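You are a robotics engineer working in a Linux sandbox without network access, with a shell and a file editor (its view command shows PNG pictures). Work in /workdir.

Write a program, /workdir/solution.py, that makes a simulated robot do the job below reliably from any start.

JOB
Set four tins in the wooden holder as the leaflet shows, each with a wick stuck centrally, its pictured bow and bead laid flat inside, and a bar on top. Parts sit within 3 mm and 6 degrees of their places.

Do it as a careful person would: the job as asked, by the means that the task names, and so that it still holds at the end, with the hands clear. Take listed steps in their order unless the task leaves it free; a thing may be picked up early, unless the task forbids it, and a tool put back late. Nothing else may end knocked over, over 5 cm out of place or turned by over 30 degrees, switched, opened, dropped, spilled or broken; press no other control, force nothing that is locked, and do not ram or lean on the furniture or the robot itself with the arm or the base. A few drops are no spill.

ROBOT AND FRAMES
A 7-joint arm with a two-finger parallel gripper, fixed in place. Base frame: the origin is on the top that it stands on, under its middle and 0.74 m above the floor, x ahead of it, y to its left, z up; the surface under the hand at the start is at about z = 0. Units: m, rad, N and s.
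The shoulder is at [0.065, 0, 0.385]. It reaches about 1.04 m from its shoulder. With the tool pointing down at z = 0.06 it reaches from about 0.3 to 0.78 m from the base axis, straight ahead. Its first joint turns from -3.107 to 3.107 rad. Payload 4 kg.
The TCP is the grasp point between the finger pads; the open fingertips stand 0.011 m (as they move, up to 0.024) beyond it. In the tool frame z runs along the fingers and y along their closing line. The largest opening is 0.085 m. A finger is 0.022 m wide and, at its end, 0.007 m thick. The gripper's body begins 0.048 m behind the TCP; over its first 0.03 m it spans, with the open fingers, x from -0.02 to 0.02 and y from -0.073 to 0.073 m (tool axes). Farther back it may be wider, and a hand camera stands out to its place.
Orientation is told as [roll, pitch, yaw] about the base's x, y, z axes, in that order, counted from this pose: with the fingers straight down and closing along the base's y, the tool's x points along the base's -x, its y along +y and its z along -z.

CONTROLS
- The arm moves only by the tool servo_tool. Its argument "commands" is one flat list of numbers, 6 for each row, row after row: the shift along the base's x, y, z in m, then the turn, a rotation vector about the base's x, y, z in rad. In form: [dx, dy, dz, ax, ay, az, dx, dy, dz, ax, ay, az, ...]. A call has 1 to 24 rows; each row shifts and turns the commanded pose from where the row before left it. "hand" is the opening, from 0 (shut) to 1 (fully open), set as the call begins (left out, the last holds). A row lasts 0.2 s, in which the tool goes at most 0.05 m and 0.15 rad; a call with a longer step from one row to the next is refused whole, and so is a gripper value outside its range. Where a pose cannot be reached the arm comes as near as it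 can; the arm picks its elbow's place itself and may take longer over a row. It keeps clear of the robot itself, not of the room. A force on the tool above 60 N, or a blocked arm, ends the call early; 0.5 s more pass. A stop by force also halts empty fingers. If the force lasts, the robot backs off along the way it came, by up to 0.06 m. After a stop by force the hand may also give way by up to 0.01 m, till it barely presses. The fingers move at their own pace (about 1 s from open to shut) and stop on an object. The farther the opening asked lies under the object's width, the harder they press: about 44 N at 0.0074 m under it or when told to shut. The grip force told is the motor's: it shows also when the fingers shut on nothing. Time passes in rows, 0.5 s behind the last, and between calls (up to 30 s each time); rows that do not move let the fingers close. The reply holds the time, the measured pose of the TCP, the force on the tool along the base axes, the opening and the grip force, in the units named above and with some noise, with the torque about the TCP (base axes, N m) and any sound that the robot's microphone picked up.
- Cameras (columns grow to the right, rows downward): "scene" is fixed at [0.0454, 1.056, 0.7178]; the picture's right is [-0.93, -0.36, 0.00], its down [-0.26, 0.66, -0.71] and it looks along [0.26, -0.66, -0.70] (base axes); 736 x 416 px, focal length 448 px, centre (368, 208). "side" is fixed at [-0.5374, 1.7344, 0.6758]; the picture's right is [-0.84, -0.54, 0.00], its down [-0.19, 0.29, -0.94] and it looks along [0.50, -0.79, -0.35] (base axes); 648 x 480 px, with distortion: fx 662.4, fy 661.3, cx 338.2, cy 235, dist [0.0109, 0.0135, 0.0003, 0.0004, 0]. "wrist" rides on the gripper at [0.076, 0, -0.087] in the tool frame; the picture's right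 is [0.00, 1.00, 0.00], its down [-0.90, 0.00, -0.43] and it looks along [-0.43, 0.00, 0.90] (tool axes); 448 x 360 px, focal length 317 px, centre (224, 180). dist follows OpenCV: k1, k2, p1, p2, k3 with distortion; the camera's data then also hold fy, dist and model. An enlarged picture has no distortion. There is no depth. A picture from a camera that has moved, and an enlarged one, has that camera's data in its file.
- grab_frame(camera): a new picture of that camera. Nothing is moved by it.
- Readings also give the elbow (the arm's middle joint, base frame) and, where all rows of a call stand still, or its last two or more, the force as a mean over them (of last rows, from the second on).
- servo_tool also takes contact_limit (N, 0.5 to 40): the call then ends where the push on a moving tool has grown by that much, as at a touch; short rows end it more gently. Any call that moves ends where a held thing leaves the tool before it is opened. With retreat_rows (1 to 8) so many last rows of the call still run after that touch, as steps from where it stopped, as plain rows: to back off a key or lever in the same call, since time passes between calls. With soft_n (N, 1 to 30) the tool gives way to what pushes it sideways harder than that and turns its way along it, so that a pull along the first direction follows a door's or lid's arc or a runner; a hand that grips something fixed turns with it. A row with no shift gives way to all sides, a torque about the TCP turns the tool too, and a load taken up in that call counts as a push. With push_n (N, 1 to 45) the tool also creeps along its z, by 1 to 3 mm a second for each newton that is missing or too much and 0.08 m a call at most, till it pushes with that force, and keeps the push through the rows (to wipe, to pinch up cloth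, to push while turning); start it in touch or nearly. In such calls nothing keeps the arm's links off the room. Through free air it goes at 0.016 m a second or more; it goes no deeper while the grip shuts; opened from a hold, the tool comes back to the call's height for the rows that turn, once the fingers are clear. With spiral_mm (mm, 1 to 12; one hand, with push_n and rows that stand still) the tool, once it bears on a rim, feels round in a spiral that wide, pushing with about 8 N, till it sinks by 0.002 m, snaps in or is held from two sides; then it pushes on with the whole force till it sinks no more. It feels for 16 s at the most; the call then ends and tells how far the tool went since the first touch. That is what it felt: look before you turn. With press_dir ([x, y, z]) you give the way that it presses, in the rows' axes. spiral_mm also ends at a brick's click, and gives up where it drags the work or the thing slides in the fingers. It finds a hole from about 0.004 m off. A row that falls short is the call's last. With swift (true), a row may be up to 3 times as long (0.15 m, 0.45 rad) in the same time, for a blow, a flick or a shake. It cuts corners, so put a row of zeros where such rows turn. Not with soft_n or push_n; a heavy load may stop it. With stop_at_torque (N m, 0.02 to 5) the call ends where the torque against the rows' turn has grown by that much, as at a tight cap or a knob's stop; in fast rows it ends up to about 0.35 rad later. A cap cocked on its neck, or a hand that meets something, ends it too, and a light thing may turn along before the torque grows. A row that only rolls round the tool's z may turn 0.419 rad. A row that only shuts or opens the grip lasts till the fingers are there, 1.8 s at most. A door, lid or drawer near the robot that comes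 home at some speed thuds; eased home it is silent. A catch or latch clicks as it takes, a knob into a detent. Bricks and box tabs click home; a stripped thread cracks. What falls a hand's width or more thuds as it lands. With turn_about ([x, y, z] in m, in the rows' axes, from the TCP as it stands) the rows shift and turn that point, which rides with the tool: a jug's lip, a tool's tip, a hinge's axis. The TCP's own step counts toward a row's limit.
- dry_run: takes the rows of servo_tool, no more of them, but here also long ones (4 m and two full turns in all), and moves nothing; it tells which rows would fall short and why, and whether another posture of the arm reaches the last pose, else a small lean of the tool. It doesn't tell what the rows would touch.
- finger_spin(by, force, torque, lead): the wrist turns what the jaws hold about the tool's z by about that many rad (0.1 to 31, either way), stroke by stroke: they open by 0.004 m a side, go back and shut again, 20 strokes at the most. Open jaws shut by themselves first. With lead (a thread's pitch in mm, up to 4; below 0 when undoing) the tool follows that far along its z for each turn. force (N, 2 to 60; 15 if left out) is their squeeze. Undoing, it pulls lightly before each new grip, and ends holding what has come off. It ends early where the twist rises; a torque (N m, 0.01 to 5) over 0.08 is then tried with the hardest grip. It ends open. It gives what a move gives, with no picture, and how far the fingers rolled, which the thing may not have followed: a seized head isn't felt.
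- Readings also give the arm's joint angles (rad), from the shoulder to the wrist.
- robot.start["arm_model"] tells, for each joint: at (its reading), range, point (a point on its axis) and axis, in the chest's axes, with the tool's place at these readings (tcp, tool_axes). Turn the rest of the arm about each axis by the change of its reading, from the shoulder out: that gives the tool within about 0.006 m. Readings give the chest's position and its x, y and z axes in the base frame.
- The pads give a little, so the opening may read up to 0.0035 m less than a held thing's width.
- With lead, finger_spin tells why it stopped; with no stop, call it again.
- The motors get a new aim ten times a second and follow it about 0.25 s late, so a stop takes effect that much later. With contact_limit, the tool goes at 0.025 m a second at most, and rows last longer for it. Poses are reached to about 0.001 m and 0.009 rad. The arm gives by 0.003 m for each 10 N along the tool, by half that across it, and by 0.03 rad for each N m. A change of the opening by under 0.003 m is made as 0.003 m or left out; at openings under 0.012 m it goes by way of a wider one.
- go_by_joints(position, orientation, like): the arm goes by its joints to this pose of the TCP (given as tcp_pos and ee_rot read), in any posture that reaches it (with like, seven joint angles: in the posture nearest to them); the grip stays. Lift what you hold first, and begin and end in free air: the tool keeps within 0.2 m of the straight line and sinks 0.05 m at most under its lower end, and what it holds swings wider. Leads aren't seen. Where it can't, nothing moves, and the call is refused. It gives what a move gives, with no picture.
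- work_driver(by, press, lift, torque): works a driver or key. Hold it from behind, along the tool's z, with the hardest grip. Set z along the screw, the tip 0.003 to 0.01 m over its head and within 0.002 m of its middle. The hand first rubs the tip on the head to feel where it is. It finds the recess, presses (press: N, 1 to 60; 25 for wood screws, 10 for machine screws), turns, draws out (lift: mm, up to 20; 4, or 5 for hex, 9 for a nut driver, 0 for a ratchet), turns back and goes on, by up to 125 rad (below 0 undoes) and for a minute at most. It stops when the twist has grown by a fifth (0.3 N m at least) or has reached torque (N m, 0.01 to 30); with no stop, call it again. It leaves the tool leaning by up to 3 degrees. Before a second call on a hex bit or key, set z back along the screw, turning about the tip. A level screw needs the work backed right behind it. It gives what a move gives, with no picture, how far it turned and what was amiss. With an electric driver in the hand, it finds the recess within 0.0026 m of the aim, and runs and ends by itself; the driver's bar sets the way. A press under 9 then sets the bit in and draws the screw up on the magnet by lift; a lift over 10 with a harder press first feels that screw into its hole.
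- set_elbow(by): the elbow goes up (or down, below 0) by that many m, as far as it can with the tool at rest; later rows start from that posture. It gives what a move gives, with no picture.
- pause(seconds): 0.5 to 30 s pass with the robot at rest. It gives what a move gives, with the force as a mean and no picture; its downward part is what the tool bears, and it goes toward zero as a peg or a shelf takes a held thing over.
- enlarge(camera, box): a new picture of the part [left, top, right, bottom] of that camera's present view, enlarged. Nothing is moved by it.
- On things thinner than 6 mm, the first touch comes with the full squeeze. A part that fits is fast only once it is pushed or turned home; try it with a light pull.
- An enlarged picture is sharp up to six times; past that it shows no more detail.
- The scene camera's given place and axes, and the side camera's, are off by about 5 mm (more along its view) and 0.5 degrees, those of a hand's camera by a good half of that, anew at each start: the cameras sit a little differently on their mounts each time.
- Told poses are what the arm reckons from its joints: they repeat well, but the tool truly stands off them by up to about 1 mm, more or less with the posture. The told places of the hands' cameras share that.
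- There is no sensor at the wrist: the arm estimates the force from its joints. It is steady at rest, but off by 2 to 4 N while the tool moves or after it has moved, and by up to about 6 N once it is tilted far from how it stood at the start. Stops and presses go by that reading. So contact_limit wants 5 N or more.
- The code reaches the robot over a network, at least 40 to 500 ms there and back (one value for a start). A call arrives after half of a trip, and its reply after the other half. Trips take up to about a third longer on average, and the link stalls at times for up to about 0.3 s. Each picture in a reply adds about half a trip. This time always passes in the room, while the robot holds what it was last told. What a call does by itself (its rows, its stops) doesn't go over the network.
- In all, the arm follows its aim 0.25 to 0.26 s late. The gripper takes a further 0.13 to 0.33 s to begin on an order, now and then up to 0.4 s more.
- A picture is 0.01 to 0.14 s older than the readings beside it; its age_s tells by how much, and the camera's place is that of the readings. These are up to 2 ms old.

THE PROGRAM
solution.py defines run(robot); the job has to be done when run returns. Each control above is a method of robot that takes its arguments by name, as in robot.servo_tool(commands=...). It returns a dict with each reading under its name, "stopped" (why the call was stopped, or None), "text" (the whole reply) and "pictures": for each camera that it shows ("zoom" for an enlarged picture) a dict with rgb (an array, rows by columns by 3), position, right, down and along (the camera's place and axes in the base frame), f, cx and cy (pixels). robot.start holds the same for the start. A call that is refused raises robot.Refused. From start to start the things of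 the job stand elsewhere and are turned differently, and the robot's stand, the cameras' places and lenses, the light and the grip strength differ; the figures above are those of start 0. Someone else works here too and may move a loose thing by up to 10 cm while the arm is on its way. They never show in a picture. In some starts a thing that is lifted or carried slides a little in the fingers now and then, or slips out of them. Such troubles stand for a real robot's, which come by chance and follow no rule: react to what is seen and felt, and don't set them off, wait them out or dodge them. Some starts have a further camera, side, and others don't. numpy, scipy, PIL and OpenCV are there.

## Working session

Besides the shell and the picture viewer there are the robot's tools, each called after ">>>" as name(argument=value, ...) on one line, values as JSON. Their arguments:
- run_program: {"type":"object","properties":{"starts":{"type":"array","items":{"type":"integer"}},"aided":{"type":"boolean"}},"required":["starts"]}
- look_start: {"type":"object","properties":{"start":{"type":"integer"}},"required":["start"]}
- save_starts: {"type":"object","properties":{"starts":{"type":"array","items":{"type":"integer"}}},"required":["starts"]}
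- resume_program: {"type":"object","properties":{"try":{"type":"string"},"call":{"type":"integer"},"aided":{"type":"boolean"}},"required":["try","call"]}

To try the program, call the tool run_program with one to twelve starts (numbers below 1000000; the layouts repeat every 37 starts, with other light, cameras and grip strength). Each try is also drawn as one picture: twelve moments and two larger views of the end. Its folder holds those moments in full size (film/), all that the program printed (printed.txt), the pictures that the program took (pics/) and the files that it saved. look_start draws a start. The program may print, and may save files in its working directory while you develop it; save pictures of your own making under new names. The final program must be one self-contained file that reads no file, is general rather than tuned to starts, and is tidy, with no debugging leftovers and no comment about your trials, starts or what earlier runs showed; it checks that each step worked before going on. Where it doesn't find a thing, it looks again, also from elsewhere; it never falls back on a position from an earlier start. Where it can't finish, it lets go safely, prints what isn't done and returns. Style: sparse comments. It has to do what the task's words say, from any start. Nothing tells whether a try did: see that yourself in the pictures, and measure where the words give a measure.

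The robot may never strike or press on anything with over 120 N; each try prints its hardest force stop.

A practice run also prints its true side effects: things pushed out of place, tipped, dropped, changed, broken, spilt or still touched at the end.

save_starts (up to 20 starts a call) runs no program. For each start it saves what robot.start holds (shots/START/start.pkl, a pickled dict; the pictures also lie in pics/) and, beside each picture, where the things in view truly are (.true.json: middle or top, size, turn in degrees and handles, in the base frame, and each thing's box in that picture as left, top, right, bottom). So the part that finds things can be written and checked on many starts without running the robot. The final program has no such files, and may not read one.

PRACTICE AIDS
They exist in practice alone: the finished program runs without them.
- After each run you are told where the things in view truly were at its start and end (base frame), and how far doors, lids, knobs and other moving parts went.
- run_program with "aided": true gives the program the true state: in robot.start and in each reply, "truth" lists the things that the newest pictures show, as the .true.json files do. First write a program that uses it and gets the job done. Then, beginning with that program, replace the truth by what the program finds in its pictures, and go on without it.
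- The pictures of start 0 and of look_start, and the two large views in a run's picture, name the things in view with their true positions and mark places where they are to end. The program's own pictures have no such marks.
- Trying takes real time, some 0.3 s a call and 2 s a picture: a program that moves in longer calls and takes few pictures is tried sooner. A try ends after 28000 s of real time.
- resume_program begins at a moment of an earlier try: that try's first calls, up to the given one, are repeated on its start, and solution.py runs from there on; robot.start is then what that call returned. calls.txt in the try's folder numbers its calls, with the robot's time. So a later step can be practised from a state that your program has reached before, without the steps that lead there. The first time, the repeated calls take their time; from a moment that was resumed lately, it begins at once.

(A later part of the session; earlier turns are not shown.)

```bash
cd /workdir && cat src/d_find.py
```

```text
# ---------------------------------------------------------------- finding the parts

@dataclass(eq=False)
class Part:
    kind: str
    foot: np.ndarray  # the middle of its underside
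    yaw: float = 0.0  # along a bar; from a bow's tails to its knot
    axis: np.ndarray = field(default_factory=UP.copy)  # from a wick's tab to its tip
    tone: np.ndarray = None
    score: float = 0.0
    placed: bool = False

    @property
    def frame(self):
        return Frame(self.foot, self.yaw)

    @property
    def middle(self):
        return self.foot + self.axis * {"tin": TIN_H, "wick": WICK_H, "bar": BAR_H, "bow": BOW_H, "bead": 2 * BEAD_MID}[self.kind] / 2

    @property
    def lying(self):
        return self.axis[2] < 0.7


class Palette:
    """The tones of the bench, the wood, the labels' paper and their inks, in this light."""

    def __init__(self, views, holder):
        grid = Grid(holder, 0.28, 0.001)
        tones, count = mosaic(views, grid, HOLDER_TOP, lambda view: view.tone)

        def middle(mask):
            return np.median(tones[mask & (count > 0)], axis=0)

        self.bench = middle(abs(grid.local).max(-1) > 0.11)
        self.wood = middle(holder_pattern(grid.local) > 0)
        inks = [[ndimage.binary_erosion(mask) for mask in label_ink(grid.local - label)] for label in LABELS]
        self.inks = {"bead": [middle(disc) for disc, _ in inks], "bow": [middle(symbol) for _, symbol in inks]}
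        paper = tones[np.any([np.all(abs(grid.local - label) < LABEL_HALF, -1) for label in LABELS], 0)]
        self.paper = np.median(paper[paper[:, 0] > np.percentile(paper[:, 0], 70)], axis=0)

    @staticmethod
    def off(view, tone):
        return np.hypot(view.tone[..., 1] - tone[1], view.tone[..., 2] - tone[2])

    def bare(self, view):
        return ramp(self.off(view, self.bench), 0.1, 0.06)

    def wooden(self, view):
        return ramp(self.off(view, self.wood), 0.24, 0.14)

    def grey(self, view):
        return ramp(self.off(view, self.paper), 0.2, 0.15) * (1 - self.bare(view))

    def creamy(self, view):
        return ramp(self.off(view, self.paper + [0, -0.01, -0.1]), 0.3, 0.15)

    def gaudy(self, view):
        plain = np.minimum.reduce([self.off(view, tone) for tone in (self.bench, self.wood, self.paper)])
        dark = np.median(view.tone[::4, ::4, 0]) - view.tone[..., 0]
        return np.maximum(ramp(plain, 0.17, 0.3), ramp(dark, 0.5, 0.8))


def mean_under(image, mask):
    kernel = np.float32(mask)
    return cv2.filter2D(image, -1, kernel / kernel.sum(), borderType=cv2.BORDER_REPLICATE)


def summits(scores, least, spacing):
    """(row, column) of the local maxima above `least`, the best first."""
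    rows, cols = np.nonzero((scores > least) & (scores == ndimage.maximum_filter(scores, 5)))
    found = []
    for k in np.argsort(-scores[rows, cols])[:3000]:
        if all(np.hypot(rows[k] - r, cols[k] - c) > spacing for r, c in found):
            found.append((rows[k], cols[k]))
    return found


def best_turn(step, half, yaws, score):
    """For each cell the best of score(local) over the yaws, and that yaw."""
    patch = Grid(Frame(np.zeros(3)), half, step).points(0)
    best, angle = None, 0.0
    for yaw in yaws:
        scores = score(Frame(np.zeros(3), yaw).into(patch))
        best = scores if best is None else np.maximum(best, scores)
        angle = np.where(scores >= best, yaw, angle)
    return best, angle


def inside(local, half):
    return np.all(abs(local) <= half, -1)


def spot_tins(views, area, palette):
    grid = Grid(*area, 0.002)
    grey, count = mosaic(views, grid, 0.022, palette.grey)
    grey[count == 0] = 1
    radius = np.linalg.norm(Grid(grid.frame, 0.04, grid.step).local, axis=-1)
    scores = mean_under(grey, radius < 0.025) - mean_under(grey, (radius > 0.032) & (radius < 0.038))
    return [Part("tin", grid.place(col, row), score=scores[row, col]) for row, col in summits(scores, 0.5, 20)]


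def spot_bars(views, area, palette, holder):
    grid = Grid(*area, 0.0015)
    wood, _ = mosaic(views, grid, 0.009, palette.wooden)
    local = holder.into(grid.points(0))
    wood[np.all((local > HOLDER_LOW - 0.001) & (local < HOLDER_HIGH + 0.001), -1)] = 0
    scores, yaws = best_turn(grid.step, 0.047, np.radians(np.arange(0, 180, 5)), lambda local: (
        mean_under(wood, inside(local, BAR_HALF))
        - mean_under(wood, inside(local, BAR_HALF + 0.007) & ~inside(local, BAR_HALF + 0.002))))
    return [Part("bar", grid.place(col, row), grid.frame.yaw + yaws[row, col], score=scores[row, col])
            for row, col in summits(scores, 0.5, 12)]


def spot_trinkets(views, area, palette, holder):
    """Bows and beads, told apart by their shape."""
    grid = Grid(*area, 0.0008)
    gaudy, _ = mosaic(views, grid, 0.009, palette.gaudy)
    tones, _ = mosaic(views, grid, 0.009, lambda view: view.tone)
    blobs, _ = ndimage.label(cv2.morphologyEx(np.uint8(gaudy > 0.5), cv2.MORPH_OPEN, np.ones((3, 3))))
    found = []
    for k, box in enumerate(ndimage.find_objects(blobs), 1):
        mask = ndimage.binary_fill_holes(blobs[box] == k)
        if not 110e-6 < mask.sum() * grid.step ** 2 < 340e-6:
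            continue
        cells = np.argwhere(mask)[:, ::-1] + [box[1].start, box[0].start]
        sizes, ways = np.linalg.eigh(np.cov(cells.T * grid.step))
        short, long = np.sqrt(sizes)
        foot = grid.place(*cells.mean(0))
        if any(inside(holder.into(foot) - label, LABEL_HALF) for label in LABELS) or short < 0.0023 or long > 0.008:
            continue
        tone = np.median(tones[box][ndimage.binary_erosion(mask)], axis=0)
        found.append(Part("bow" if long > 1.3 * short else "bead", foot, grid.frame.yaw + heading(ways[:, 0]), tone=tone))
    return found


def ridge(middle, left, right):
    """How much the middle stands out from both its sides, from 0 to 1."""
    weights = np.float32([1, 4, 4])
    strength = np.maximum(((middle - left) * (middle - right)) @ weights, 0)
    return strength / (strength + 0.06 ** 2)


def spot_standing_wicks(views, area, palette):
    """An upright line runs toward the point below the camera in every picture."""
    grid = Grid(*area, 0.001)
    total, count = 0.0, 0.0
    for view in views:
        pixels = np.float32(np.indices(view.free.shape)[::-1]).transpose(1, 2, 0)
        away = pixels - view.project(at_height(view.position, 0.0))
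        side = away[..., ::-1] * [1, -1] / (np.linalg.norm(away, axis=-1, keepdims=True) + 1e-6)
        side = np.float32(side * 0.0025 * view.scale(view.ray_to(view.centre, 0.03)))
        sides = (cv2.remap(view.tone, np.float32(pixels + s * side), None, cv2.INTER_LINEAR,
                           borderMode=cv2.BORDER_REPLICATE) for s in (1, -1))
        lines = cv2.dilate(ridge(view.tone, *sides) * palette.creamy(view), np.ones((3, 3)))
        heights = np.linspace(0.017, 0.052, 6)
        seen = (view.warp(grid, heights[0], view.free) > 0.99) & (view.warp(grid, heights[-1], view.free) > 0.99)
        total = total + seen * np.mean([view.warp(grid, z, lines) for z in heights], axis=0) ** 2
        count = count + seen
    scores = np.float32(total / (count + 0.5))
    return [Part("wick", grid.place(col, row), score=scores[row, col]) for row, col in summits(scores, 0.2, 5)]


def spot_lying_wicks(views, area, palette):
    """Thin, level lines of about a wick's length; either end may be the tab."""
    found = []
    for view in views:
        grid = Grid(Frame(view.ray_to(view.centre, 0.0)), 0.16, 0.0008)
        tone = view.warp(grid, 0.006, view.tone)
        gate = ndimage.binary_erosion(view.warp(grid, 0.006, view.free) > 0.99, iterations=5)
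        gate = gate * view.warp(grid, 0.006, palette.creamy(view))
        patch = Grid(grid.frame, 0.04, grid.step).points(0)
        best, angle = np.zeros(grid.shape, np.float32), np.zeros(grid.shape)
        for yaw in np.radians(np.arange(0, 180, 6)):
            side = unit(yaw + np.pi / 2)[:2] * 0.0024 / grid.step
            lines = ridge(tone, *(cv2.warpAffine(tone, np.c_[np.eye(2), s * side], grid.shape) for s in (1, -1))) * gate
            along, across = np.moveaxis(Frame(grid.frame.origin, yaw).into(patch), -1, 0)
            scores = (mean_under(lines, (abs(across) < 0.0005) & (abs(along) < 0.021))
                      - 1.5 * mean_under(lines, (abs(across) < 0.0005) & (abs(abs(along) - 0.036) < 0.004)))
            angle = np.where(scores > best, yaw, angle)
            best = np.maximum(best, scores)
        for row, col in summits(best, 0.4, 15):
            middle, axis = grid.place(col, row, 0.006), unit(angle[row, col])
            if abs(area[0].into(middle)).max() < area[1]:
                found.append(Part("wick", middle - axis * WICK_H / 2, axis=axis, score=best[row, col]))
    return found


def square_to(axis):
    """Two unit vectors at right angles to an axis."""
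    first = np.cross(axis, UP if abs(axis[2]) < 0.7 else unit(0))
    return np.array([first, np.cross(axis, first)]) / np.linalg.norm(first)


def circle(axis, radius, n):
    return ring(radius, 0, n)[:, :2] @ square_to(axis)


def tab_ring(foot, axis, n):
    return foot + 0.0008 * axis + circle(axis, TAB_R, n)


def loop(points):
    """A closed curve as points and tangents."""
    return points, np.roll(points, -1, 0) - np.roll(points, 1, 0)


LINE, EDGE, HUE = None, (1, 6, 6), (0.05, 6, 6)


def trace(view, points, tangents, mark, reach):
    """Looks across an outline for a thin LINE, an EDGE or a change of HUE; gives pixels, normals and weights."""
    pixels = view.project(points)
    along = view.project(points + 1e-4 * tangents / np.linalg.norm(tangents, axis=1, keepdims=True)) - pixels
    scale, step = view.scale(points.mean(0)), 0.0002
    length = np.linalg.norm(along, axis=1)
    normals = along[:, ::-1] * [1, -1] / (length[:, None] + 1e-9)
    pad, n = 13, int(round(reach / step))
    offsets = np.arange(-n - pad, n + pad + 1) * step
    probes = np.float32(np.clip(pixels[:, None] + normals[:, None] * (offsets * scale)[:, None], -9, 9e3))
    tone = cv2.remap(view.tone, probes, None, cv2.INTER_LINEAR)
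    usable = cv2.remap(view.free, probes, None, cv2.INTER_LINEAR).min(1) > 0.99
    if mark is LINE:
        middle, side = ndimage.uniform_filter1d(tone, 9, axis=1), ndimage.uniform_filter1d(tone, 3, axis=1)
        strength = ((middle - np.roll(side, 11, 1)) * (middle - np.roll(side, -11, 1))) @ [1, 4, 4]
        usable &= length > 0.17e-4 * scale
    else:
        width = max(2, int(round(1 / scale / step)))
        strength = (np.roll(tone, width, 1) - np.roll(tone, -width, 1)) ** 2 @ mark
    strength, offsets = np.sqrt(np.maximum(strength, 0))[:, pad - 1:1 - pad], offsets[pad - 1:1 - pad]
    tops = (strength[:, 1:-1] >= strength[:, :-2]) & (strength[:, 1:-1] >= strength[:, 2:])
    k = 1 + np.argmax(tops * strength[:, 1:-1] * (1 - 0.6 * (offsets[1:-1] / reach) ** 2), axis=1)
    rows = np.arange(len(k))
    a, top, b = (strength[rows, k + d] for d in (-1, 0, 1))
    found = offsets[k] + step * np.clip(0.5 * (b - a) / np.maximum(2 * top - a - b, 1e-9), -1, 1)
    weights = tops[rows, k - 1] * ramp(top, 0.04, 0.14)
    return pixels + normals * (found * scale)[:, None], normals / scale, np.where(usable, weights, np.nan)


def fit_outline(views, model, start, spread, reaches):
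    """Fits model(x, view), a list of (points, tangents, mark), to the pictures.

    Gives x and, for each item of the list, the share of it that the pictures bear out.
    """
    x = start = np.array(start, float)
    if not views:
        return x, [0.0, 0.0]
    for reach in reaches:
        traces = [[trace(view, *curve, reach) for curve in model(x, view)] for view in views]
        weights = np.nan_to_num(np.concatenate([t[2] for row in traces for t in row]))

        def misses(y):
            return np.concatenate([((view.project(curve[0]) - t[0]) * t[1]).sum(1)
                                   for view, row in zip(views, traces) for curve, t in zip(model(y, view), row)])

        miss = misses(x)
        slopes = np.column_stack([(misses(x + 0.01 * d) - miss) * 100 for d in np.diag(spread)])
        step = np.zeros(len(x))
        for _ in range(8):
            trust = weights / (1 + ((miss + slopes @ step) / max(0.0003, reach / 3)) ** 2) ** 2 / 0.0008 ** 2
            step = -np.linalg.solve((slopes.T * trust) @ slopes + np.eye(len(x)),
                                    (slopes.T * trust) @ miss + (x - start) / spread)
        x = x + step * spread
    shares = []
    for curves in zip(*[[trace(view, *curve, 0.0008)[2] for curve in model(x, view)] for view in views]):
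        weights = np.concatenate(curves)
        shares.append(np.nansum(weights) / max(np.isfinite(weights).sum(), 0.4 * len(curves[0])))
    return x, shares


def showing(views, point):
    """The views that show a place, the steepest first."""
    views = [view for view in views if view.sees(point + ring(0.006, 0, 4)).all()]
    return sorted(views, key=lambda view: apart(view.position, point))


def tipped(axis, by):
    """The axis tipped by two small angles."""
    axis = axis + np.asarray(by) @ square_to(axis)
    return axis / np.linalg.norm(axis)


def stem_line(foot, axis, spots):
    return foot + np.outer(spots, axis), np.tile(axis, (len(spots), 1)), LINE


def fit_wick(views, wick, reaches=(0.003, 0.0015, 0.001), lift=0.003, sway=0.03, held=False):
    """The wick as the pictures show it, scored by its tab and, unless the fingers hide that, its stem."""
    def model(x, view):
        axis = tipped(wick.axis, x[3:])
        tab = (*loop(tab_ring(x[:3], axis, 32)), EDGE)
        return [tab] if held else [tab, stem_line(x[:3], axis, np.linspace(0.01, WICK_H - 0.003, 16))]

    x, shares = fit_outline(views, model, [*wick.foot, 0, 0], np.array([0.005, 0.005, lift, sway, sway]), reaches)
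    axis = tipped(wick.axis, x[3:])
    return replace(wick, foot=x[:3], axis=axis, yaw=heading(axis) if wick.lying else wick.yaw, score=np.prod(shares))


def fit_lying_wick(views, wick):
    """Fits the stem, then looks along its line for the tab and the tip."""
    x, shares = fit_outline(views, lambda x, view: [stem_line(x[:3], tipped(wick.axis, x[3:]), np.linspace(-0.016, 0.016, 14))],
                            [*wick.middle, 0, 0], np.array([0.005, 0.005, 0.003, 0.1, 0.1]), (0.004, 0.002, 0.001))
    middle, axis = x[:3], tipped(wick.axis, x[3:])
    if shares[0] < 0.6 or not 0 < middle[2] < 0.025:
        return replace(wick, score=0.0)
    spots = np.arange(-55, 56) * 0.001
    across = np.cross(axis, UP)

    def borne_out(points, tangents, mark):
        points = (middle + points + spots[:, None, None] * axis).reshape(-1, 3)
        weights = np.array([trace(view, points, np.tile(tangents, (len(spots), 1)), mark, 0.0008)[2] for view in views])
        weights = weights.reshape(len(views), len(spots), -1)
        return np.nansum(weights, (0, 2)) / np.maximum(np.isfinite(weights).sum((0, 2)), 1)

    stem = borne_out(np.zeros((1, 3)), axis[None], LINE)
    tab = borne_out(*loop(tab_ring(np.zeros(3), axis, 16)), EDGE)
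    beside = borne_out(np.outer([-0.013, -0.011, 0.011, 0.013], across), np.tile(across, (4, 1)), EDGE)
    options = []
    for way in (1, -1):
        for k in range(11, 44):
            line_from_tab, at = stem[::way][k:], k if way > 0 else -1 - k
            score = (line_from_tab[10:51].mean() * tab[at] * (1 - 0.6 * beside[at])
                     * (1 - 0.8 * line_from_tab[57:65].mean()) * (1 - 0.8 * stem[::way][k - 11:k - 4].mean()))
            options.append((score, spots[at], way))
    score, spot, way = max(options)
    found = fit_wick(views, replace(wick, foot=middle + spot * axis, axis=way * axis), (0.0015, 0.001), 0.002, 0.05)
    return replace(found, score=score)


def fit_tin(views, tin, reaches=(0.005, 0.0025, 0.001)):
    def model(x, view):
        return [(*loop(at_height(x, tin.foot[2]) + ring(TIN_R, TIN_H - 0.0004, 60)), HUE)]

    x, shares = fit_outline(views, model, tin.foot[:2], np.array([0.01, 0.01]), reaches)
    return replace(tin, foot=at_height(x, tin.foot[2]), score=shares[0])


def fit_bar(views, bar, reaches=(0.0035, 0.002, 0.001)):
    """Fits the edges of a bar's top and its hole."""
    def model(x, view):
        frame, top = Frame(x, x[2]), bar.foot[2] + BAR_H
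        sides = frame.out(list(itertools.product(np.linspace(-0.034, 0.034, 16), (-BAR_HALF[1], BAR_HALF[1]))), top)
        ends = frame.out(list(itertools.product((-BAR_HALF[0], BAR_HALF[0]), (-0.004, 0, 0.004))), top)
        return [(sides, np.tile(unit(x[2]), (len(sides), 1)), EDGE), (*loop(frame.out([0, 0], top) + ring(0.003, 0, 20)), EDGE),
                (ends, np.tile(unit(x[2] + np.pi / 2), (len(ends), 1)), EDGE)]

    x, shares = fit_outline(views, model, [*bar.foot[:2], bar.yaw], np.array([0.01, 0.01, 0.2]), reaches)
    return replace(bar, foot=at_height(x, bar.foot[2]), yaw=x[2], score=min(shares[:2]))


# Ellipsoids: middle (x, y, z), half-lengths, and turn about z. A bow's x runs from its tails to its knot.
BOW_LOBES = np.array([[0.0012, 0, 0.004, 0.0029, 0.0024, 0.004, 0]] + [
    [x, side * y, z, a, b, c, side * twist] for side in (1, -1) for x, y, z, a, b, c, twist in (
        (0.0, 0.0064, 0.0037, 0.003, 0.0049, 0.0036, 0.23),
        (0.003, 0.0061, 0.0037, 0.0031, 0.0052, 0.0036, -0.42),
        (-0.0036, 0.0037, 0.0024, 0.0016, 0.0038, 0.0018, 0.85))])
BEAD_LOBES = np.array([[0, 0, BEAD_MID, BEAD_R - 0.0002, BEAD_R - 0.0002, BEAD_R - 0.0003, 0]])


def cover(lobes, place, eye, rays):
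    """How far each ray lies inside the shape, from 0 to 1."""
    frame, depth = Frame(place, place[3]), -np.ones(len(rays))
    for lobe in lobes:
        squash = turn(-UP * (frame.yaw + lobe[6])) / lobe[3:6, None]
        start, ways = squash @ (eye - frame.out(lobe[:2], place[2] + lobe[2])), rays @ squash.T
        miss = np.sqrt(np.maximum(start @ start - (ways @ start) ** 2 / (ways ** 2).sum(1), 0))
        depth = np.maximum(depth, (1 - miss) * lobe[3:6].mean())
    return 0.5 + 0.5 * np.tanh(depth / 0.0004)


def contour(lobes, part, view, hidden):
    """Points and tangents, from the part's foot, of its outline as a view shows it."""
    place, points, tangents = np.append(part.foot, part.yaw), [], []
    for k, lobe in enumerate(lobes):
        stretch, middle = turn(UP * (part.yaw + lobe[6])) * lobe[3:6], part.frame.out(lobe[:2], part.foot[2] + lobe[2])
        eye = np.linalg.solve(stretch, view.position - middle)
        rim, along = loop(middle + circle(eye / np.linalg.norm(eye), 1.0, 24 if len(lobes) > 1 else 60) @ stretch.T)
        shown = cover(np.delete(lobes, k, 0), place, view.position, rim - view.position) < 0.1
        shown &= view.sample(rim, hidden) < 0.01
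        points.append(rim[shown] - part.foot)
        tangents.append(along[shown])
    return np.vstack(points), np.vstack(tangents)


def fit_trinket(views, part, palette, wicks=()):
    """Fits a bow or a bead, by its colour and, in close-ups, its outline; wicks may stand before it."""
    lobes, sights, hidden = BOW_LOBES if part.kind == "bow" else BEAD_LOBES, [], {}
    points = Grid(Frame(part.foot), 0.018, 0.0005).points(part.middle[2])
    for view in views:
        hidden[view] = np.zeros(view.free.shape, bool)
        for wick in wicks:
            if apart(wick.foot, view.position) < apart(part.foot, view.position) or wick.lying:
                hidden[view] |= view.outline(np.vstack([wick.foot + s * wick.axis + ring(0.002, 0, 8) for s in (0.004, WICK_H)]))
        tone, seen = view.sample(points, view.tone), view.sees(points) & (view.sample(points, hidden[view]) < 0.01)
        if seen.sum() < 300:
            continue
        vivid = np.linalg.norm((part.tone - palette.paper)[1:])
        alike = ramp(np.linalg.norm((tone - part.tone)[..., 1:], axis=-1) / max(vivid, 0.5), 0.55, 0.35)
        if vivid < 0.3:
            darkest, usual = np.percentile(tone[seen][:, 0], [3, 70])
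            alike = alike * ramp((tone[..., 0] - darkest) / max(usual - darkest, 0.5), 0.55, 0.35) * (darkest < usual - 0.5)
        alike = np.maximum(alike, ndimage.binary_fill_holes(alike > 0.5) & (alike <= 0.5))
        sights.append((view.position, (points - view.position)[seen], alike[seen]))
    if not any(alike.any() for *_, alike in sights):
        return replace(part, score=0.0)
    coloured = np.concatenate([alike for *_, alike in sights])

    def shape(x):
        return np.concatenate([cover(lobes, np.array([x[0], x[1], part.foot[2], x[2]]), eye, rays) for eye, rays, _ in sights])

    def by_outline(start):
        curves = {view: contour(lobes, replace(part, foot=at_height(start, part.foot[2]), yaw=start[2]), view, hidden[view])
                  for view in views}

        def model(x, view):
            spin = turn((x[2] - start[2]) * UP).T
            return [(at_height(x, part.foot[2]) + curves[view][0] @ spin, curves[view][1] @ spin, EDGE)]

        x, shares = fit_outline([view for view in views if len(curves[view][0]) > 8], model, start,
                                np.array([0.003, 0.003, 0.15 if part.kind == "bow" else 1e-4]), (0.0015, 0.001, 0.0007))
        return shares[0] * (shape(x) @ coloured) / max(shape(x).sum(), 1), x

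    starts = [np.array([*part.foot[:2], part.yaw + a]) for a in ((0, np.pi) if part.kind == "bow" else (0,))]
    fits = [least_squares(lambda x: shape(x) - coloured, start, x_scale=[0.001, 0.001, 0.1], max_nfev=25) for start in starts]
    x = min(fits, key=lambda fit: fit.cost).x
    if views[0].scale(part.foot) > 4000:
        score, x = max(by_outline(starts[0]), by_outline(x), key=lambda fit: fit[0])
    else:
        score = np.minimum(shape(x), coloured).sum() / np.maximum(shape(x), coloured).sum()
    return replace(part, foot=at_height(x, part.foot[2]), yaw=wrap(x[2]) if part.kind == "bow" else part.yaw, score=score)
```

```bash
cd /workdir && cat src/e_world.py src/f_grips.py
```

```text
# ---------------------------------------------------------------- what stands on the bench

STAND = np.array([-0.083, -0.123, 0.058]), np.array([0.123, 0.223, 0.101])
POLE = np.array([-0.085, 0.145, 0.0]), np.array([-0.015, 0.215, 0.7])
TRAY_HALF, TRAY_FLOOR, TRAY_RIM = np.array([0.097, 0.054]), 0.004, 0.008
CARD_HALF, CARD_TOP = np.array([0.092, 0.0225]), 0.006
LEAFLET_WIDTH, LEAFLET_HEIGHT, LEAFLET_SLOPE = 0.42, 0.3, np.radians(62)


def find_slab(views, area, palette, half):
    """A pale-edged, flat rectangle of the given size, or None."""
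    grid = Grid(*area, 0.0025)
    edge, count = mosaic(views, grid, 0.007, palette.grey)
    taken, _ = mosaic(views, grid, 0.007, lambda view: 1 - palette.bare(view))
    taken[count == 0] = 0.5
    scores, yaws = best_turn(grid.step, 0.125, np.radians(np.arange(0, 180, 2)), lambda local: (
        mean_under(edge, inside(local, half) & ~inside(local, half - 0.004)) / 3
        + mean_under(taken, inside(local, half)) * 2 / 3
        - mean_under(taken, inside(local, half + 0.008) & ~inside(local, half + 0.001))))
    for row, col in summits(scores, 0.65, 20):
        return Frame(grid.place(col, row), grid.frame.yaw + yaws[row, col])
    return None


def find_leaflet(views, holder, palette):
    """The middle of the leaflet's foot, with x pointing behind it, or None."""
    grid = Grid(holder, 0.6, 0.004)
    bare, count = mosaic(views, grid, 0.002, palette.bare)
    grey, _ = mosaic(views, grid, 0.002, palette.grey)
    sheet = np.float32((count > 0) * grey * (1 - bare))

    def score(local):
        depth, along = local[..., 0], abs(local[..., 1]) - LEAFLET_WIDTH / 2
        return (mean_under(sheet, (abs(depth - 0.005) < 0.005) & (along < 0))
                + mean_under(bare, (abs(depth + 0.005) < 0.005) & (along < 0))
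                + mean_under(bare, (abs(depth - 0.005) < 0.005) & (abs(along - 0.02) < 0.02)) / 2) / 2.5

    scores, yaws = best_turn(grid.step, 0.26, np.radians(np.arange(0, 360, 1.5)), score)
    for row, col in summits(scores, 0.8, 30):
        return Frame(grid.place(col, row), holder.yaw + yaws[row, col])
    return None


def lies_on(frame, half, points):
    return inside(frame.into(points), half) if frame else np.zeros(np.shape(points)[:-1], bool)


def shell(low, high, step):
    points = lattice(low, high, step)
    return points[np.any(np.isclose(points, low) | np.isclose(points, high), axis=1)]


def body_points(part):
    if part.kind == "wick":
        return np.vstack([part.foot + np.outer(np.linspace(0, WICK_H, 15), part.axis), tab_ring(part.foot, part.axis, 12)])
    if part.kind == "tin":
        return part.foot + np.vstack([ring(TIN_R, TIN_H, 48), ring(0.026, TIN_H / 2), ring(TIN_FOOT_R, 0)])
    if part.kind == "bead":
        return part.foot + np.vstack([ring(BEAD_R, BEAD_MID, 10), ring(0.004, 2 * BEAD_MID - 0.001, 5)])
    half, top = (BAR_HALF, BAR_H) if part.kind == "bar" else (BOW_HALF, BOW_H)
    return part.frame.out(lattice(-half, half, 0.005), part.foot[2] + top)


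def box_gap(local, boxes):
    """The least distance of points from the boxes; below 0 inside one."""
    least = 1.0
    for low, high in boxes:
        beyond = np.maximum(np.subtract(low, local), local - high)
        worst = beyond.max(1)
        k = worst < min(least, 0.04)
        if k.any():
            least = min(least, np.where(worst[k] < 0, worst[k], np.linalg.norm(np.maximum(beyond[k], 0), axis=1)).min())
    return min(least, 0.04)


class World:
    """The holder, the tray, the loose parts and whatever else is in the hand's way."""

    def __init__(self, views, holder):
        self.holder, self.area = holder, (holder, 0.45)
        self.palette = Palette(views, holder)
        self.leaflet = find_leaflet(views, holder, self.palette)
        self.parts = []
        self.map(views)

    def map(self, views):
        """Carves away all the space through which a camera has seen the bare top."""
        self.tray, self.card = (find_slab(views, self.area, self.palette, half) for half in (TRAY_HALF, CARD_HALF))
        self.grid = grid = Grid(self.holder, 0.6, 0.004)
        points = grid.points(0)
        clear = {view: cv2.erode(np.maximum(self.palette.bare(view), self.palette.wooden(view)), np.ones((2, 2)))
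                 for view in views}
        known = self.on_holder(points, 0.006) | lies_on(self.tray, TRAY_HALF + 0.006, points)
        known |= lies_on(self.card, CARD_HALF + 0.006, points)
        known |= np.all((points[..., :2] > STAND[0][:2] - 0.03) & (points[..., :2] < STAND[1][:2] + 0.03), -1)
        for tin in spot_tins(views, self.area, self.palette):
            if fit_tin(showing(views, tin.middle), tin).score > 0.4:
                known |= np.linalg.norm(points - tin.foot, axis=-1) < TIN_R + 0.012
        behind = np.zeros(grid.shape, bool)
        if self.leaflet:
            behind = inside(self.leaflet.into(points) - [0.15, 0], [0.152, LEAFLET_WIDTH / 2 + 0.004])

        share, count = mosaic(views, grid, 0.004, clear.get)
        solid = ndimage.binary_opening((share * count < 0.5) & ~known & ~behind, np.ones((5, 5)))
        self.heights = np.zeros(grid.shape)
        blobs, _ = ndimage.label(solid)
        big = np.bincount(blobs.ravel())[blobs] * grid.step ** 2 > 0.005
        levels = np.arange(0.008, 0.275, 0.012)
        cloud = []
        for z in levels:
            self.heights[solid] = z
            share, count = mosaic(views, grid, z, clear.get)
            above = solid & (share * count < 0.5) & (big | (z < 0.04))
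            skin = solid & ~ndimage.binary_erosion(above, iterations=2, border_value=1)
            cloud.append(points[::2, ::2][skin[::2, ::2]] + z * UP)
            solid = above
        self.heights[behind] = 0.3
        cloud += [shell(*STAND, 0.012), shell(*POLE, 0.02)]
        if self.leaflet:
            face = lattice((0, -LEAFLET_WIDTH / 2), (LEAFLET_HEIGHT, LEAFLET_WIDTH / 2), 0.008)
            cloud.append(self.leaflet.out(face * [np.cos(LEAFLET_SLOPE), 1]) + np.outer(face[:, 0] * np.sin(LEAFLET_SLOPE), UP))
        self.furniture = np.vstack(cloud)

        top = lattice(HOLDER_LOW, HOLDER_HIGH, 0.005)
        top = top[np.linalg.norm(top[:, None] - POCKETS, axis=2).min(1) > POCKET_R]
        low = [self.holder.out(top, HOLDER_TOP)]
        if self.card:
            low.append(self.card.out(lattice(-CARD_HALF, CARD_HALF, 0.005), CARD_TOP))
        if self.tray:
            low.append(self.tray.out(shell(-TRAY_HALF + 0.001, TRAY_HALF - 0.001, 0.004), TRAY_RIM))
        self.fixtures = np.vstack(low)

    def on_holder(self, points, margin=0.0):
        local = self.holder.into(points)
        return np.all((local > HOLDER_LOW - margin) & (local < HOLDER_HIGH + margin), -1)

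    def pocket(self, k):
        return self.holder.out(POCKETS[k], POCKET_FLOOR)

    def cell(self, point):
        col, row = np.clip(self.grid.cell(point).round().astype(int), 0, 2 * self.grid.mid)
        return row, col

    def cluttered(self, point):
        return self.heights[self.cell(point)] > 0

    def floor(self, point):
        """The height of what a small thing at this place rests on."""
        for tin in self.of("tin"):
            if apart(tin.foot, point) < TIN_R - 0.004:
                return tin.foot[2] + TIN_FLOOR
        if self.on_holder(point):
            return POCKET_FLOOR if min(apart(self.pocket(k), point) for k in range(4)) < POCKET_R else HOLDER_TOP
        if lies_on(self.tray, TRAY_HALF, point):
            return TRAY_FLOOR
        return CARD_TOP if lies_on(self.card, CARD_HALF, point) else 0.0

    def of(self, kind, placed=None):
        return [part for part in self.parts if part.kind == kind and placed in (None, part.placed)]

    def obstacles(self, skip=()):
        """A function that tells how near the hand, with its load, comes to anything."""
        small = np.vstack([self.fixtures] + [body_points(part) for part in self.parts if part not in skip])

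        def clearance(pose, gap, load=()):
            boxes = finger_boxes(gap) + body_boxes(gap) + list(load)
            least = lowest(pose, body_boxes(gap))
            for points, size in ((self.furniture, 0.005), (small, 0.001)):
                near = points[(abs(points - pose.out([0, 0, -0.13])) < 0.25).all(1)]
                local = pose.into(near)
                local = local[(abs(local[:, :2]) < 0.14).all(1) & (local[:, 2] < 0.11)]
                if len(local):
                    least = min(least, box_gap(local, boxes) - size)
            return least

        return clearance


# ---------------------------------------------------------------- ways to take a part

KNOT_X, BEAD_LEAN = 0.0013, np.radians(15)


@dataclass
class Grip:
    pose: Pose
    wide: float  # the opening on the way in and out
    width: float  # the opening on the part
    squeeze: float  # the opening asked
    cost: float
    direct: bool = False  # whether the part can go to its place in this grip
    rights: bool = False  # whether it serves to stand a lying wick up

    @property
    def hover(self):
        return self.pose.backed(0.065)


def pad_on(point, axes, gap, across=0.0, back=0.0):
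    """The pose that brings a spot between the pads, `back` from their tips, to a point."""
    return Pose(point - axes @ np.array([across, 0, tip_reach(gap) - back]), axes)


def pitched(side, degrees):
    """Tool axes leaning about the closing line; above 0 the hand leans away from its camera."""
    return tool_axes(side, np.radians(degrees), side + np.pi)


def low_corner(degrees):
    return -PAD_HALF * np.clip(degrees / 25, -1, 1)


def tips_at(pose, gaps, z):
    return pose.moved((z - min(lowest(pose, finger_boxes(gap)) for gap in gaps)) * UP)


def carried(pose, part, foot, yaw):
    """The pose that keeps the hand's hold on a part when that is at another place."""
    spin = turn((yaw - part.yaw) * UP)
    return Pose(foot + spin @ (pose.p - part.foot), spin @ pose.axes)


def all_round(count=24):
    return np.arange(count) * 2 * np.pi / count


def tin_grips(tin, world):
    for side, lean in itertools.product(all_round(), (0, 10, -10, 20, -20, 30, -30, 38, 45)):
        pose = pad_on(tin.foot + (TIN_H - 0.0005) * UP, pitched(side, lean), 0.057, back=0.0115)
        for wide in (0.072, 0.066):
            yield Grip(pose, wide, 0.0572, 0.054, abs(lean) / 30 + (wide < 0.07) * 0.5, direct=abs(lean) <= 30)


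def wick_grips(wick, world):
    if not wick.lying:
        for side, lean in itertools.product(all_round(), (0, 10, -10, 20, -20, 30, -30)):
            pose = pad_on(wick.foot + 0.042 * wick.axis, pitched(side, lean), 0.0023, back=0.01)
            yield Grip(pose, 0.018, 0.0023, 0.0, abs(lean) / 30, direct=lean == 0 and wick.axis[2] > np.cos(0.06))
        return
    for flip in (0, 1):
        side, sign = wick.yaw + flip * np.pi, 2 * flip - 1
        if wick.foot[2] < TAB_R + 0.0015 and world.floor(wick.foot + WICK_H * wick.axis) == 0 and wick.axis[2] < -0.08:
            for lean in (44, 40):
                pose = pad_on(wick.foot + 0.034 * wick.axis, pitched(side, sign * lean), 0.0023, low_corner(sign * lean))
                yield Grip(tips_at(pose, [0.0023], 0.0), 0.016, 0.0023, 0.0, (44 - lean) / 10 - 1, rights=True)
        for spot, lean, wide in itertools.product((0.02, 0.025, 0.03, 0.036, 0.044), (0, 15, -15, 30, -30), (0.014, 0.009)):
            point = wick.foot + spot * wick.axis
            pose = pad_on(point, pitched(side, lean), 0.0023, low_corner(lean))
            yield Grip(tips_at(pose, [0.0023], max(world.floor(point), point[2] - 0.003)), wide, 0.0023, 0.0,
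                       1.5 + abs(lean) / 30 + abs(spot - 0.025) * 30 + (wide < 0.01) * 0.4)


def bow_grips(bow, world):
    """The pads take the tips of the loops with their very edge, so that they fit into the tin."""
    for flip, lean in itertools.product((0, 1), (0, 8, -8, 16, -16, 24, -24)):
        side = bow.yaw + flip * np.pi
        edge = (1 - 2 * flip) if lean == 0 else -np.sign(lean)
        outward = edge * (1 - 2 * flip)
        corner = bow.frame.out([KNOT_X + outward * (0.0007 if lean == 0 else 0.003), 0], bow.foot[2] + 0.002)
        yield Grip(pad_on(corner, pitched(side, lean), 0.0229, edge * PAD_HALF), 0.032, 0.0229, 0.019,
                   abs(lean) / 30, direct=lean == 0)


def bead_grips(bead, world):
    """The leaning hand takes the bead with a corner of each pad, below its middle."""
    for side, lean in itertools.product(all_round(), (15, -15, 25, -25)):
        corner = bead.foot + 0.004 * UP - np.sign(lean) * 0.002 * unit(side)
        yield Grip(pad_on(corner, pitched(side, lean), 0.0148, -np.sign(lean) * PAD_HALF), 0.022, 0.0148, 0.011,
                   abs(lean) / 30 + 0.1 * (lean < 0), direct=abs(lean) == 15)


def bar_grips(bar, world):
    for flip, lean, roll in itertools.product((0, np.pi), (0, 10, -10, 20, -20, 30, -30, 38, 44), (0, 12, -12)):
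        for side, shifts, wide, width in ((bar.yaw + flip, (0, 0.015, -0.015, 0.028, -0.028), 0.026, 0.014),
                                          (bar.yaw + flip + np.pi / 2, (0, 0.005, -0.005), FULL_GAP, 0.076)):
            if roll and width > 0.02:
                continue
            axes = pitched(side, lean) @ turn([np.radians(roll), 0, 0])
            for shift in shifts:
                across = low_corner(lean) * (1 if width < 0.02 else 0.7)
                pose = pad_on(bar.foot + 0.004 * UP + shift * unit(side), axes, width, across)
                plain = not (lean or roll)
                yield Grip(tips_at(pose, (wide, width), bar.foot[2] + (0.004 if plain else 0.0015)), wide, width,
                           width - 0.003, abs(lean) / 30 + abs(roll) / 8 + abs(shift) * 20 + 0.5 * (width > 0.02),
                           direct=abs(lean) <= 10 and not roll and not shift and width < 0.02)


GRIPS = {"tin": tin_grips, "wick": wick_grips, "bow": bow_grips, "bead": bead_grips, "bar": bar_grips}


def strain(pose):
    return 0.5 * (pose.twist / 2.75) ** 4 + 0.3 * ramp(np.hypot(*pose.wrist[:2]), 0.28, 0.25)


def risk(room):
    return 1.5 * ramp(room, 0.007, 0.0) + (4 - 1000 * room if room < 0 else 0)
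```

```bash
cd /workdir && sed -n 1,330p src/g_job.py
```

```text
# ---------------------------------------------------------------- the job

BOW_OUT, BEAD_OUT, BAR_SEAT = 0.0093, -0.0125, TIN_H - 0.002
GOOD_FIT = {"tin": 0.55, "wick": 0.45, "bow": 0.55, "bead": 0.55, "bar": 0.6}


class Slid(Trouble):
    """The part is still held, but no longer as it was taken."""


class Job:
    def __init__(self, robot):
        self.robot, self.arm = robot, Arm(robot)
        self.mount = np.zeros(7)
        self.world = None
        self.done = {kind: [None] * 4 for kind in ("tin", "wick", "bow", "bead", "bar")}
        self.held = self.grip = None
        self.ghosts, self.surveys, self.patience = [], 0, 6

    # ---- looking

    def picture(self):
        return View(self.robot.grab_frame(camera="wrist")["pictures"]["wrist"], self.arm.gap).mounted(self.mount)

    def enlarged(self, box):
        return self.robot.enlarge(camera="wrist", box=[int(round(x)) for x in box])["pictures"]["zoom"]

    def sharp_picture(self):
        h, w = self.robot.start["pictures"]["wrist"]["rgb"].shape[:2]
        tiles = [[self.enlarged([x, y, x + w / 2, y + h / 2]) for x in (0, w / 2)] for y in (0, h / 2)]
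        return View(stitch(tiles), self.arm.gap).mounted(self.mount)

    def close_up(self, point, half):
        lens = self.robot.start["pictures"]["wrist"]
        size = np.array(lens["rgb"].shape[1::-1], float)
        d = CAMERA_AXES @ (self.arm.pose.into(point) - CAMERA_AT) - self.mount[:3]
        reach = size / 2 * np.clip(2 * lens["f"] * half / d[2] / size[1], 1 / 6, 1)
        middle = np.clip([lens["cx"], lens["cy"]] + lens["f"] * d[:2] / d[2], reach, size - reach)
        return View(self.enlarged([*(middle - reach), *(middle + reach)]), self.arm.gap).mounted(self.mount)

    def refit(self, part, views, **options):
        if part.kind == "wick":
            return fit_wick(views, part, **options)
        if part.kind in ("bow", "bead"):
            return fit_trinket(views, part, self.world.palette, self.world.of("wick"), **options)
        return (fit_tin if part.kind == "tin" else fit_bar)(views, part, **options)

    def look_at(self, part, **options):
        """The part as the hand's camera shows it from where the hand is."""
        half = {"tin": 0.038, "wick": 0.034, "bar": 0.046}.get(part.kind, 0.02)
        if part.kind == "wick":
            options = {"lift": 0.0003, "held": self.held is not None, **options}
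        return self.refit(part, [self.close_up(part.middle, half)], **options)

    def look_round(self, point, half, count=2):
        """Close-ups of a place from several sides."""
        clearance, views, sides = self.world.obstacles(), [], []
        for _ in range(count):
            options = []
            for side, slant in itertools.product(all_round(), np.radians([-20, -10, 10, 20])):
                pose = camera_pose(point, 0.21, side, slant)
                way = np.sin(slant) * unit(side)
                if within_reach(pose) and all(np.linalg.norm(way - other) > 0.3 for other in sides):
                    options.append((strain(pose) + 0.2 * abs(pose.twist - self.arm.twist) - abs(slant), pose, way))
            for _, pose, way in sorted(options, key=lambda option: option[0]):
                if clearance(pose, self.arm.gap) > 0.015:
                    self.travel(pose)
                    views.append(self.close_up(point, half))
                    sides.append(way)
                    break
        return views

    def overview(self, holder):
        """Pictures of the bench round the holder from well above everything; each call takes others."""
        arm, views = self.arm, []
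        arm.open_to(FULL_GAP)
        self.check(arm.shift(max(0.0, 0.31 - arm.pose.p[2]) * UP, 0.04))
        stand = np.vstack([shell(*STAND, 0.02), shell(*POLE, 0.02)])
        frame = Frame(holder.origin, holder.yaw + 0.3 * np.sin(2.0 * self.surveys))
        for row, y in enumerate((-0.32, -0.16, 0.0, 0.16, 0.31)):
            for x in (0.19, 0.0, -0.19)[::1 - 2 * (row % 2)]:
                options = []
                for side, slant in itertools.product(all_round(), np.radians([0, 10, -10, 20, -20, 30, -30])):
                    pose = camera_pose(frame.out([x, y]), 0.41 / np.cos(slant), side, slant)
                    pose = pose.moved(max(0.0, 0.285 - lowest(pose, body_boxes(arm.gap) + finger_boxes(arm.gap))) * UP)
                    over_bench = min(apart(pose.wrist + SHOULDER, p) for p in np.linspace(SHOULDER, holder.origin, 5)) < 0.3
                    if within_reach(pose) and over_bench and apart(pose.p, holder.origin) < 0.42:
                        habit = 0.15 * abs(pose.twist - 0.8 * np.sin(2.5 * self.surveys)) + 0.1 * abs(pose.twist - arm.twist)
                        options.append((4 * abs(slant) + habit, pose))
                for _, pose in sorted(options, key=lambda option: option[0]):
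                    path = sweep(arm.pose, arm.twist, pose)
                    if all(box_gap(p.into(stand), body_boxes(arm.gap)) > 0.03 for p in path[len(path) // 3:]):
                        self.check(arm.follow(path))
                        arm.raise_elbow()
                        arm.rest(1)
                        views.append(self.sharp_picture())
                        break
        self.surveys += 1
        return views

    def find_the_holder(self):
        arm, picture = self.arm, self.robot.start["pictures"]["scene"]
        for swing in (0.4, -0.8, 0.0):
            holder, score = find_holder(View(picture), SHOULDER, 0.8, 0.004, np.radians(np.arange(0, 360, 4)))
            if score > 0.72:
                return holder
            self.check(arm.shift(max(0.0, 0.33 - arm.pose.p[2]) * UP, 0.04))
            aside = carried(arm.pose, Part("", SHOULDER), SHOULDER, swing)
            self.check(arm.follow(line(arm.pose, aside)))
            picture = self.robot.grab_frame(camera="scene")["pictures"]["scene"]
        raise Trouble("the holder was not found")

    def get_bearings(self):
        """Finds the holder, calibrates the hand's camera on its labels and maps the bench."""
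        holder = self.find_the_holder()
        views = self.overview(holder)
        matches = [find_holder(view, holder.origin, 0.04, 0.0015, holder.yaw + np.radians(quarter + np.arange(-6, 6.1, 1.5)))
                   for view in showing(views, holder.origin)[:3] for quarter in (0, 90, 180, 270)]
        holder = max(matches, key=lambda match: match[1])[0]
        self.apply(*calibrate(views, holder), views)
        self.world = World(views, self.holder)
        near, clearance = [], self.world.obstacles()
        for twist, slant, distance, aside in ((0, 0, 0.27, 0), (1.3, -0.35, 0.3, 0.03), (2.4, -0.05, 0.25, 0),
                                              (1.2, 0.1, 0.36, -0.09), (0, -0.45, 0.3, 0), (-1.2, 0.1, 0.33, 0.09),
                                              (-2.4, -0.27, 0.28, 0), (-1.4, 0, 0.24, 0)):
            side = heading(holder.origin - SHOULDER) + twist
            pose = camera_pose(Frame(holder.origin, side).out([-0.02, aside], HOLDER_TOP), distance, side, slant)
            if within_reach(pose) and clearance(pose, FULL_GAP) > 0.02:
                self.travel(pose)
                near.append(self.picture())
        self.apply(*calibrate(views + near, self.holder), views)
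        self.world.holder = self.holder
        self.world.map(views)
        self.take_stock(views)

    def apply(self, mount, holder, views):
        self.mount, self.holder, self.arm.level = mount, holder, mount[6]
        self.arm.note(self.arm.reply)
        for view in views:
            view.mounted(mount)

    def look_again(self):
        views = self.overview(self.world.holder)
        self.world.map(views)
        self.take_stock(views)

    def take_stock(self, views):
        """Lists anew all the parts that are not in their places."""
        world = self.world
        world.parts = [part for part in world.parts if part.placed]
        area, palette = world.area, world.palette

        def fitted(spots):
            spots = [replace(p, foot=at_height(p.foot, world.floor(p.foot))) for p in spots if not world.cluttered(p.foot)]
            return [self.refit(p, showing(views, p.foot + 0.01 * UP)[:4]) for p in spots[:150]]

        def keep(found, most=4):
            for part in sorted(found, key=lambda part: -part.score):
                others = world.of(part.kind)
                known = any(apart(part.middle, other.middle) < 0.009 for other in others + self.ghosts)
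                if part.score > GOOD_FIT[part.kind] and len(others) < most and not known:
                    world.parts.append(part)

        keep(fitted(spot_tins(views, area, palette)))
        keep(fitted(spot_bars(views, area, palette, world.holder)))
        if len(world.of("wick")) < 4:
            keep([wick for wick in fitted(spot_standing_wicks(views, area, palette)) if wick.score > 0.55])
        if len(world.of("wick")) < 4:
            keep([fit_lying_wick(showing(views, wick.middle)[:4], wick)
                  for wick in spot_lying_wicks(views, area, palette) if not world.cluttered(wick.middle)])
        keep(fitted(spot_trinkets(views, area, palette, world.holder)), most=12)

    # ---- moving

    def check(self, stopped):
        if stopped:
            raise Trouble(f"the arm was stopped: {stopped}")

    def load(self):
        if self.held is None:
            return []
        local = self.grip.pose.into(np.vstack([body_points(self.held), self.held.foot]))
        return [(local.min(0), local.max(0))]

    def travel(self, goal):
        """Goes to a pose in free air, no higher than the things on the way demand."""
        arm, load, clearance = self.arm, self.load(), self.world.obstacles([self.held])
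        for height in np.arange(min(arm.pose.p[2], goal.p[2]), 0.34, 0.012):
            up, over = (pose.moved(max(0.0, height - pose.p[2]) * UP) for pose in (arm.pose, goal))
            path = sweep(up, arm.twist, over)
            if all(clearance(pose, arm.gap, load) > 0.007 and lowest(pose, finger_boxes(arm.gap) + load) > 0.008
                   for pose in path):
                break
        self.check(arm.follow(line(arm.pose, up) + [up] + path + [over] + line(over, goal)))
        arm.raise_elbow()
        if np.linalg.norm(arm.pose.p - goal.p) > 0.002 or np.linalg.norm(arm.pose.axes - goal.axes) > 0.02:
            if np.linalg.norm(arm.pose.p - goal.p) < 0.06:
                self.check(arm.follow(line(arm.pose, goal)))
        if np.linalg.norm(arm.pose.p - goal.p) > 0.005 or np.linalg.norm(arm.pose.axes - goal.axes) > 0.07:
            raise Trouble("the arm did not reach its pose")

    def approach(self, goal, way, last=0.008):
        """Goes along `way` to `last` before a pose and lines up with it there."""
        before = goal.moved(-last * way)
        self.check(self.arm.follow(line(self.arm.pose, before, 0.015)))
        self.check(self.arm.settle(before))

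    def feel(self, by):
        """Goes on gently; tells whether that ended at a touch. A true touch stops the hand twice."""
        arm, way = self.arm, by / np.linalg.norm(by)
        goal, touch = arm.pose.p + by, None
        while arm.shift(by, 0.003, contact_limit=5):
            if self.held and not self.holding():
                raise Trouble(f"the {self.held.kind} slipped out")
            left = (goal - arm.pose.p) @ way
            if left < 0.0015 or (touch is not None and touch - left < 0.001):
                return True
            by, touch = left * way, left
        return False

    def holding(self):
        return abs(self.arm.gap - self.grip.width) < (0.0012 if self.grip.width < 0.01 else 0.0022)

    # ---- taking

    def places(self, part, k):
        """Where the part may end in pocket k, as (foot, yaw)."""
        yaw = self.world.holder.yaw
        if part.kind == "tin":
            return [(self.world.pocket(k), a) for a in all_round()]
        tin = self.done["tin"][k]
        if part.kind == "wick":
            return [(tin.foot + TIN_FLOOR * UP, a) for a in all_round()]
        if part.kind == "bar":
            return [(at_height(self.done["wick"][k].foot, tin.foot[2] + BAR_SEAT), yaw + a) for a in (0, np.pi)
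                    for yaw in [yaw + np.pi / 2]]
        middle = (self.world.pocket(k) + self.done["wick"][k].foot) / 2
        return [(Frame(middle, yaw).out([BOW_OUT if part.kind == "bow" else BEAD_OUT, 0], tin.foot[2] + TIN_FLOOR), yaw)]

    def best_pose(self, part, grip, places, skip=()):
        """The easiest of the poses that bring the part to one of the places, with its cost and place."""
        clearance, best = self.world.obstacles([part, *skip]), (np.inf, None, None)
        if part.kind == "bead":
            part = replace(part, yaw=heading(grip.pose.axes[:, 2]))
        poses = [(carried(grip.pose, part, *place), place) for place in places]
        for pose, place in sorted(poses, key=lambda option: strain(option[0])):
            if strain(pose) < best[0] and within_reach(pose) and within_reach(pose.moved(0.06 * UP)):
                cost = strain(pose) + risk(min(clearance(pose.moved(rise * UP), grip.wide) for rise in (0, 0.025)))
                best = min(best, (cost, pose, place), key=lambda option: option[0])
        return best

    def contents(self, k):
        return [parts[k] for parts in self.done.values() if parts[k]]

    def plan(self, parts, k):
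        """The part and grip that promise the safest way to pocket k; with k None, to anywhere."""
        options = [(grip.cost + strain(grip.pose) + (0 if grip.direct else 2), part, grip)
                   for part in parts for grip in GRIPS[part.kind](part, self.world)
                   if within_reach(grip.pose) and within_reach(grip.hover)]
        clearances, rated = {part: self.world.obstacles([part]) for part in parts}, []
        for cost, part, grip in sorted(options, key=lambda option: option[0]):
            if len(rated) >= 4 and cost > sorted(option[0] for option in rated)[3]:
                break
            lifted = 0.004 * (part.lying and not grip.rights)
            cost += risk(min(clearances[part](grip.pose.backed(back), grip.wide) for back in (lifted, 0.02, 0.04, 0.065)))
            if grip.direct and k is not None:
                placing = self.best_pose(part, grip, self.places(part, k), self.contents(k))[0]
                grip.direct = placing < 4
                cost += placing if grip.direct else 2
            rated.append((cost, part, grip))
        for cost, part, grip in sorted(rated, key=lambda option: option[0])[:12]:
            if cost < 14 and self.arm.can_follow(sweep(self.arm.pose, self.arm.twist, grip.hover)[::2] + [grip.hover, grip.pose]):
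                return part, grip
        raise Trouble(f"there is no way to take a {parts[0].kind}")

    def update(self, part, seen):
        if seen.score < GOOD_FIT[part.kind]:
            raise Trouble(f"a {part.kind} is not where it was")
        part.foot, part.yaw, part.axis, part.score = seen.foot, seen.yaw, seen.axis, seen.score

    def study(self, wick):
        """Makes sure of a lying wick from near by."""
        seen = fit_lying_wick(self.look_round(wick.middle, 0.06), wick)
        if seen.score < GOOD_FIT["wick"]:
            self.ghosts.append(wick)
        self.update(wick, seen)

    def take(self, parts, k):
        arm = self.arm
        part, grip = self.plan(parts, k)
        if part.lying:
            self.study(part)
            part, grip = self.plan([part], k)
        for _ in range(3):
            arm.open_to(grip.wide)
            self.travel(grip.hover)
            planned = replace(part)
            self.update(part, self.look_at(part))
            grip.pose = carried(grip.pose, planned, at_height(part.foot, planned.foot[2]), part.yaw)
            if apart(part.foot, planned.foot) < 0.003 and abs(wrap(part.yaw - planned.yaw)) < 0.12:
                break
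            part, grip = self.plan([part], k)
        else:
            raise Trouble(f"a {part.kind} does not hold still")
        way = grip.pose.axes[:, 2]
        self.approach(grip.pose, way, {"tin": 0.02, "wick": 0.012 if part.lying else 0.026}.get(part.kind, 0.014))
        touched = self.feel(grip.pose.p - arm.pose.p)
        if part.lying and grip.pose.into(part.middle)[2] > 0 and not touched and lowest(grip.pose, finger_boxes(0.0023)) < self.world.floor(part.middle) + 0.001:
            touched = self.feel(-0.002 * UP)
        if touched and arm.pose.p[2] - grip.pose.p[2] > 0.003:
            arm.shift(-0.05 * way)
            raise Trouble(f"something is in the way of a {part.kind}")
        self.check(arm.shift(0.0005 * UP) if touched else arm.settle(grip.pose))
        arm.open_to(grip.squeeze)
        arm.rest(2)
        self.held, self.grip = part, grip
        if not self.holding():
            self.let_go()
            raise Trouble(f"the grip on a {part.kind} failed")
        grip.pose = arm.pose
        self.check(arm.shift(0.012 * UP, 0.006))
        self.check(arm.shift(-0.03 * way, 0.015))
        if not self.holding():
            raise Trouble(f"the {part.kind} slipped out")

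    def in_hand(self):
        """Where the held part would be if it had stayed as it was taken."""
        part, spin = self.held, self.arm.pose.axes @ self.grip.pose.axes.T
        return replace(part, foot=self.arm.pose.out(self.grip.pose.into(part.foot)), axis=spin @ part.axis,
                       yaw=heading(spin @ unit(part.yaw)))
```

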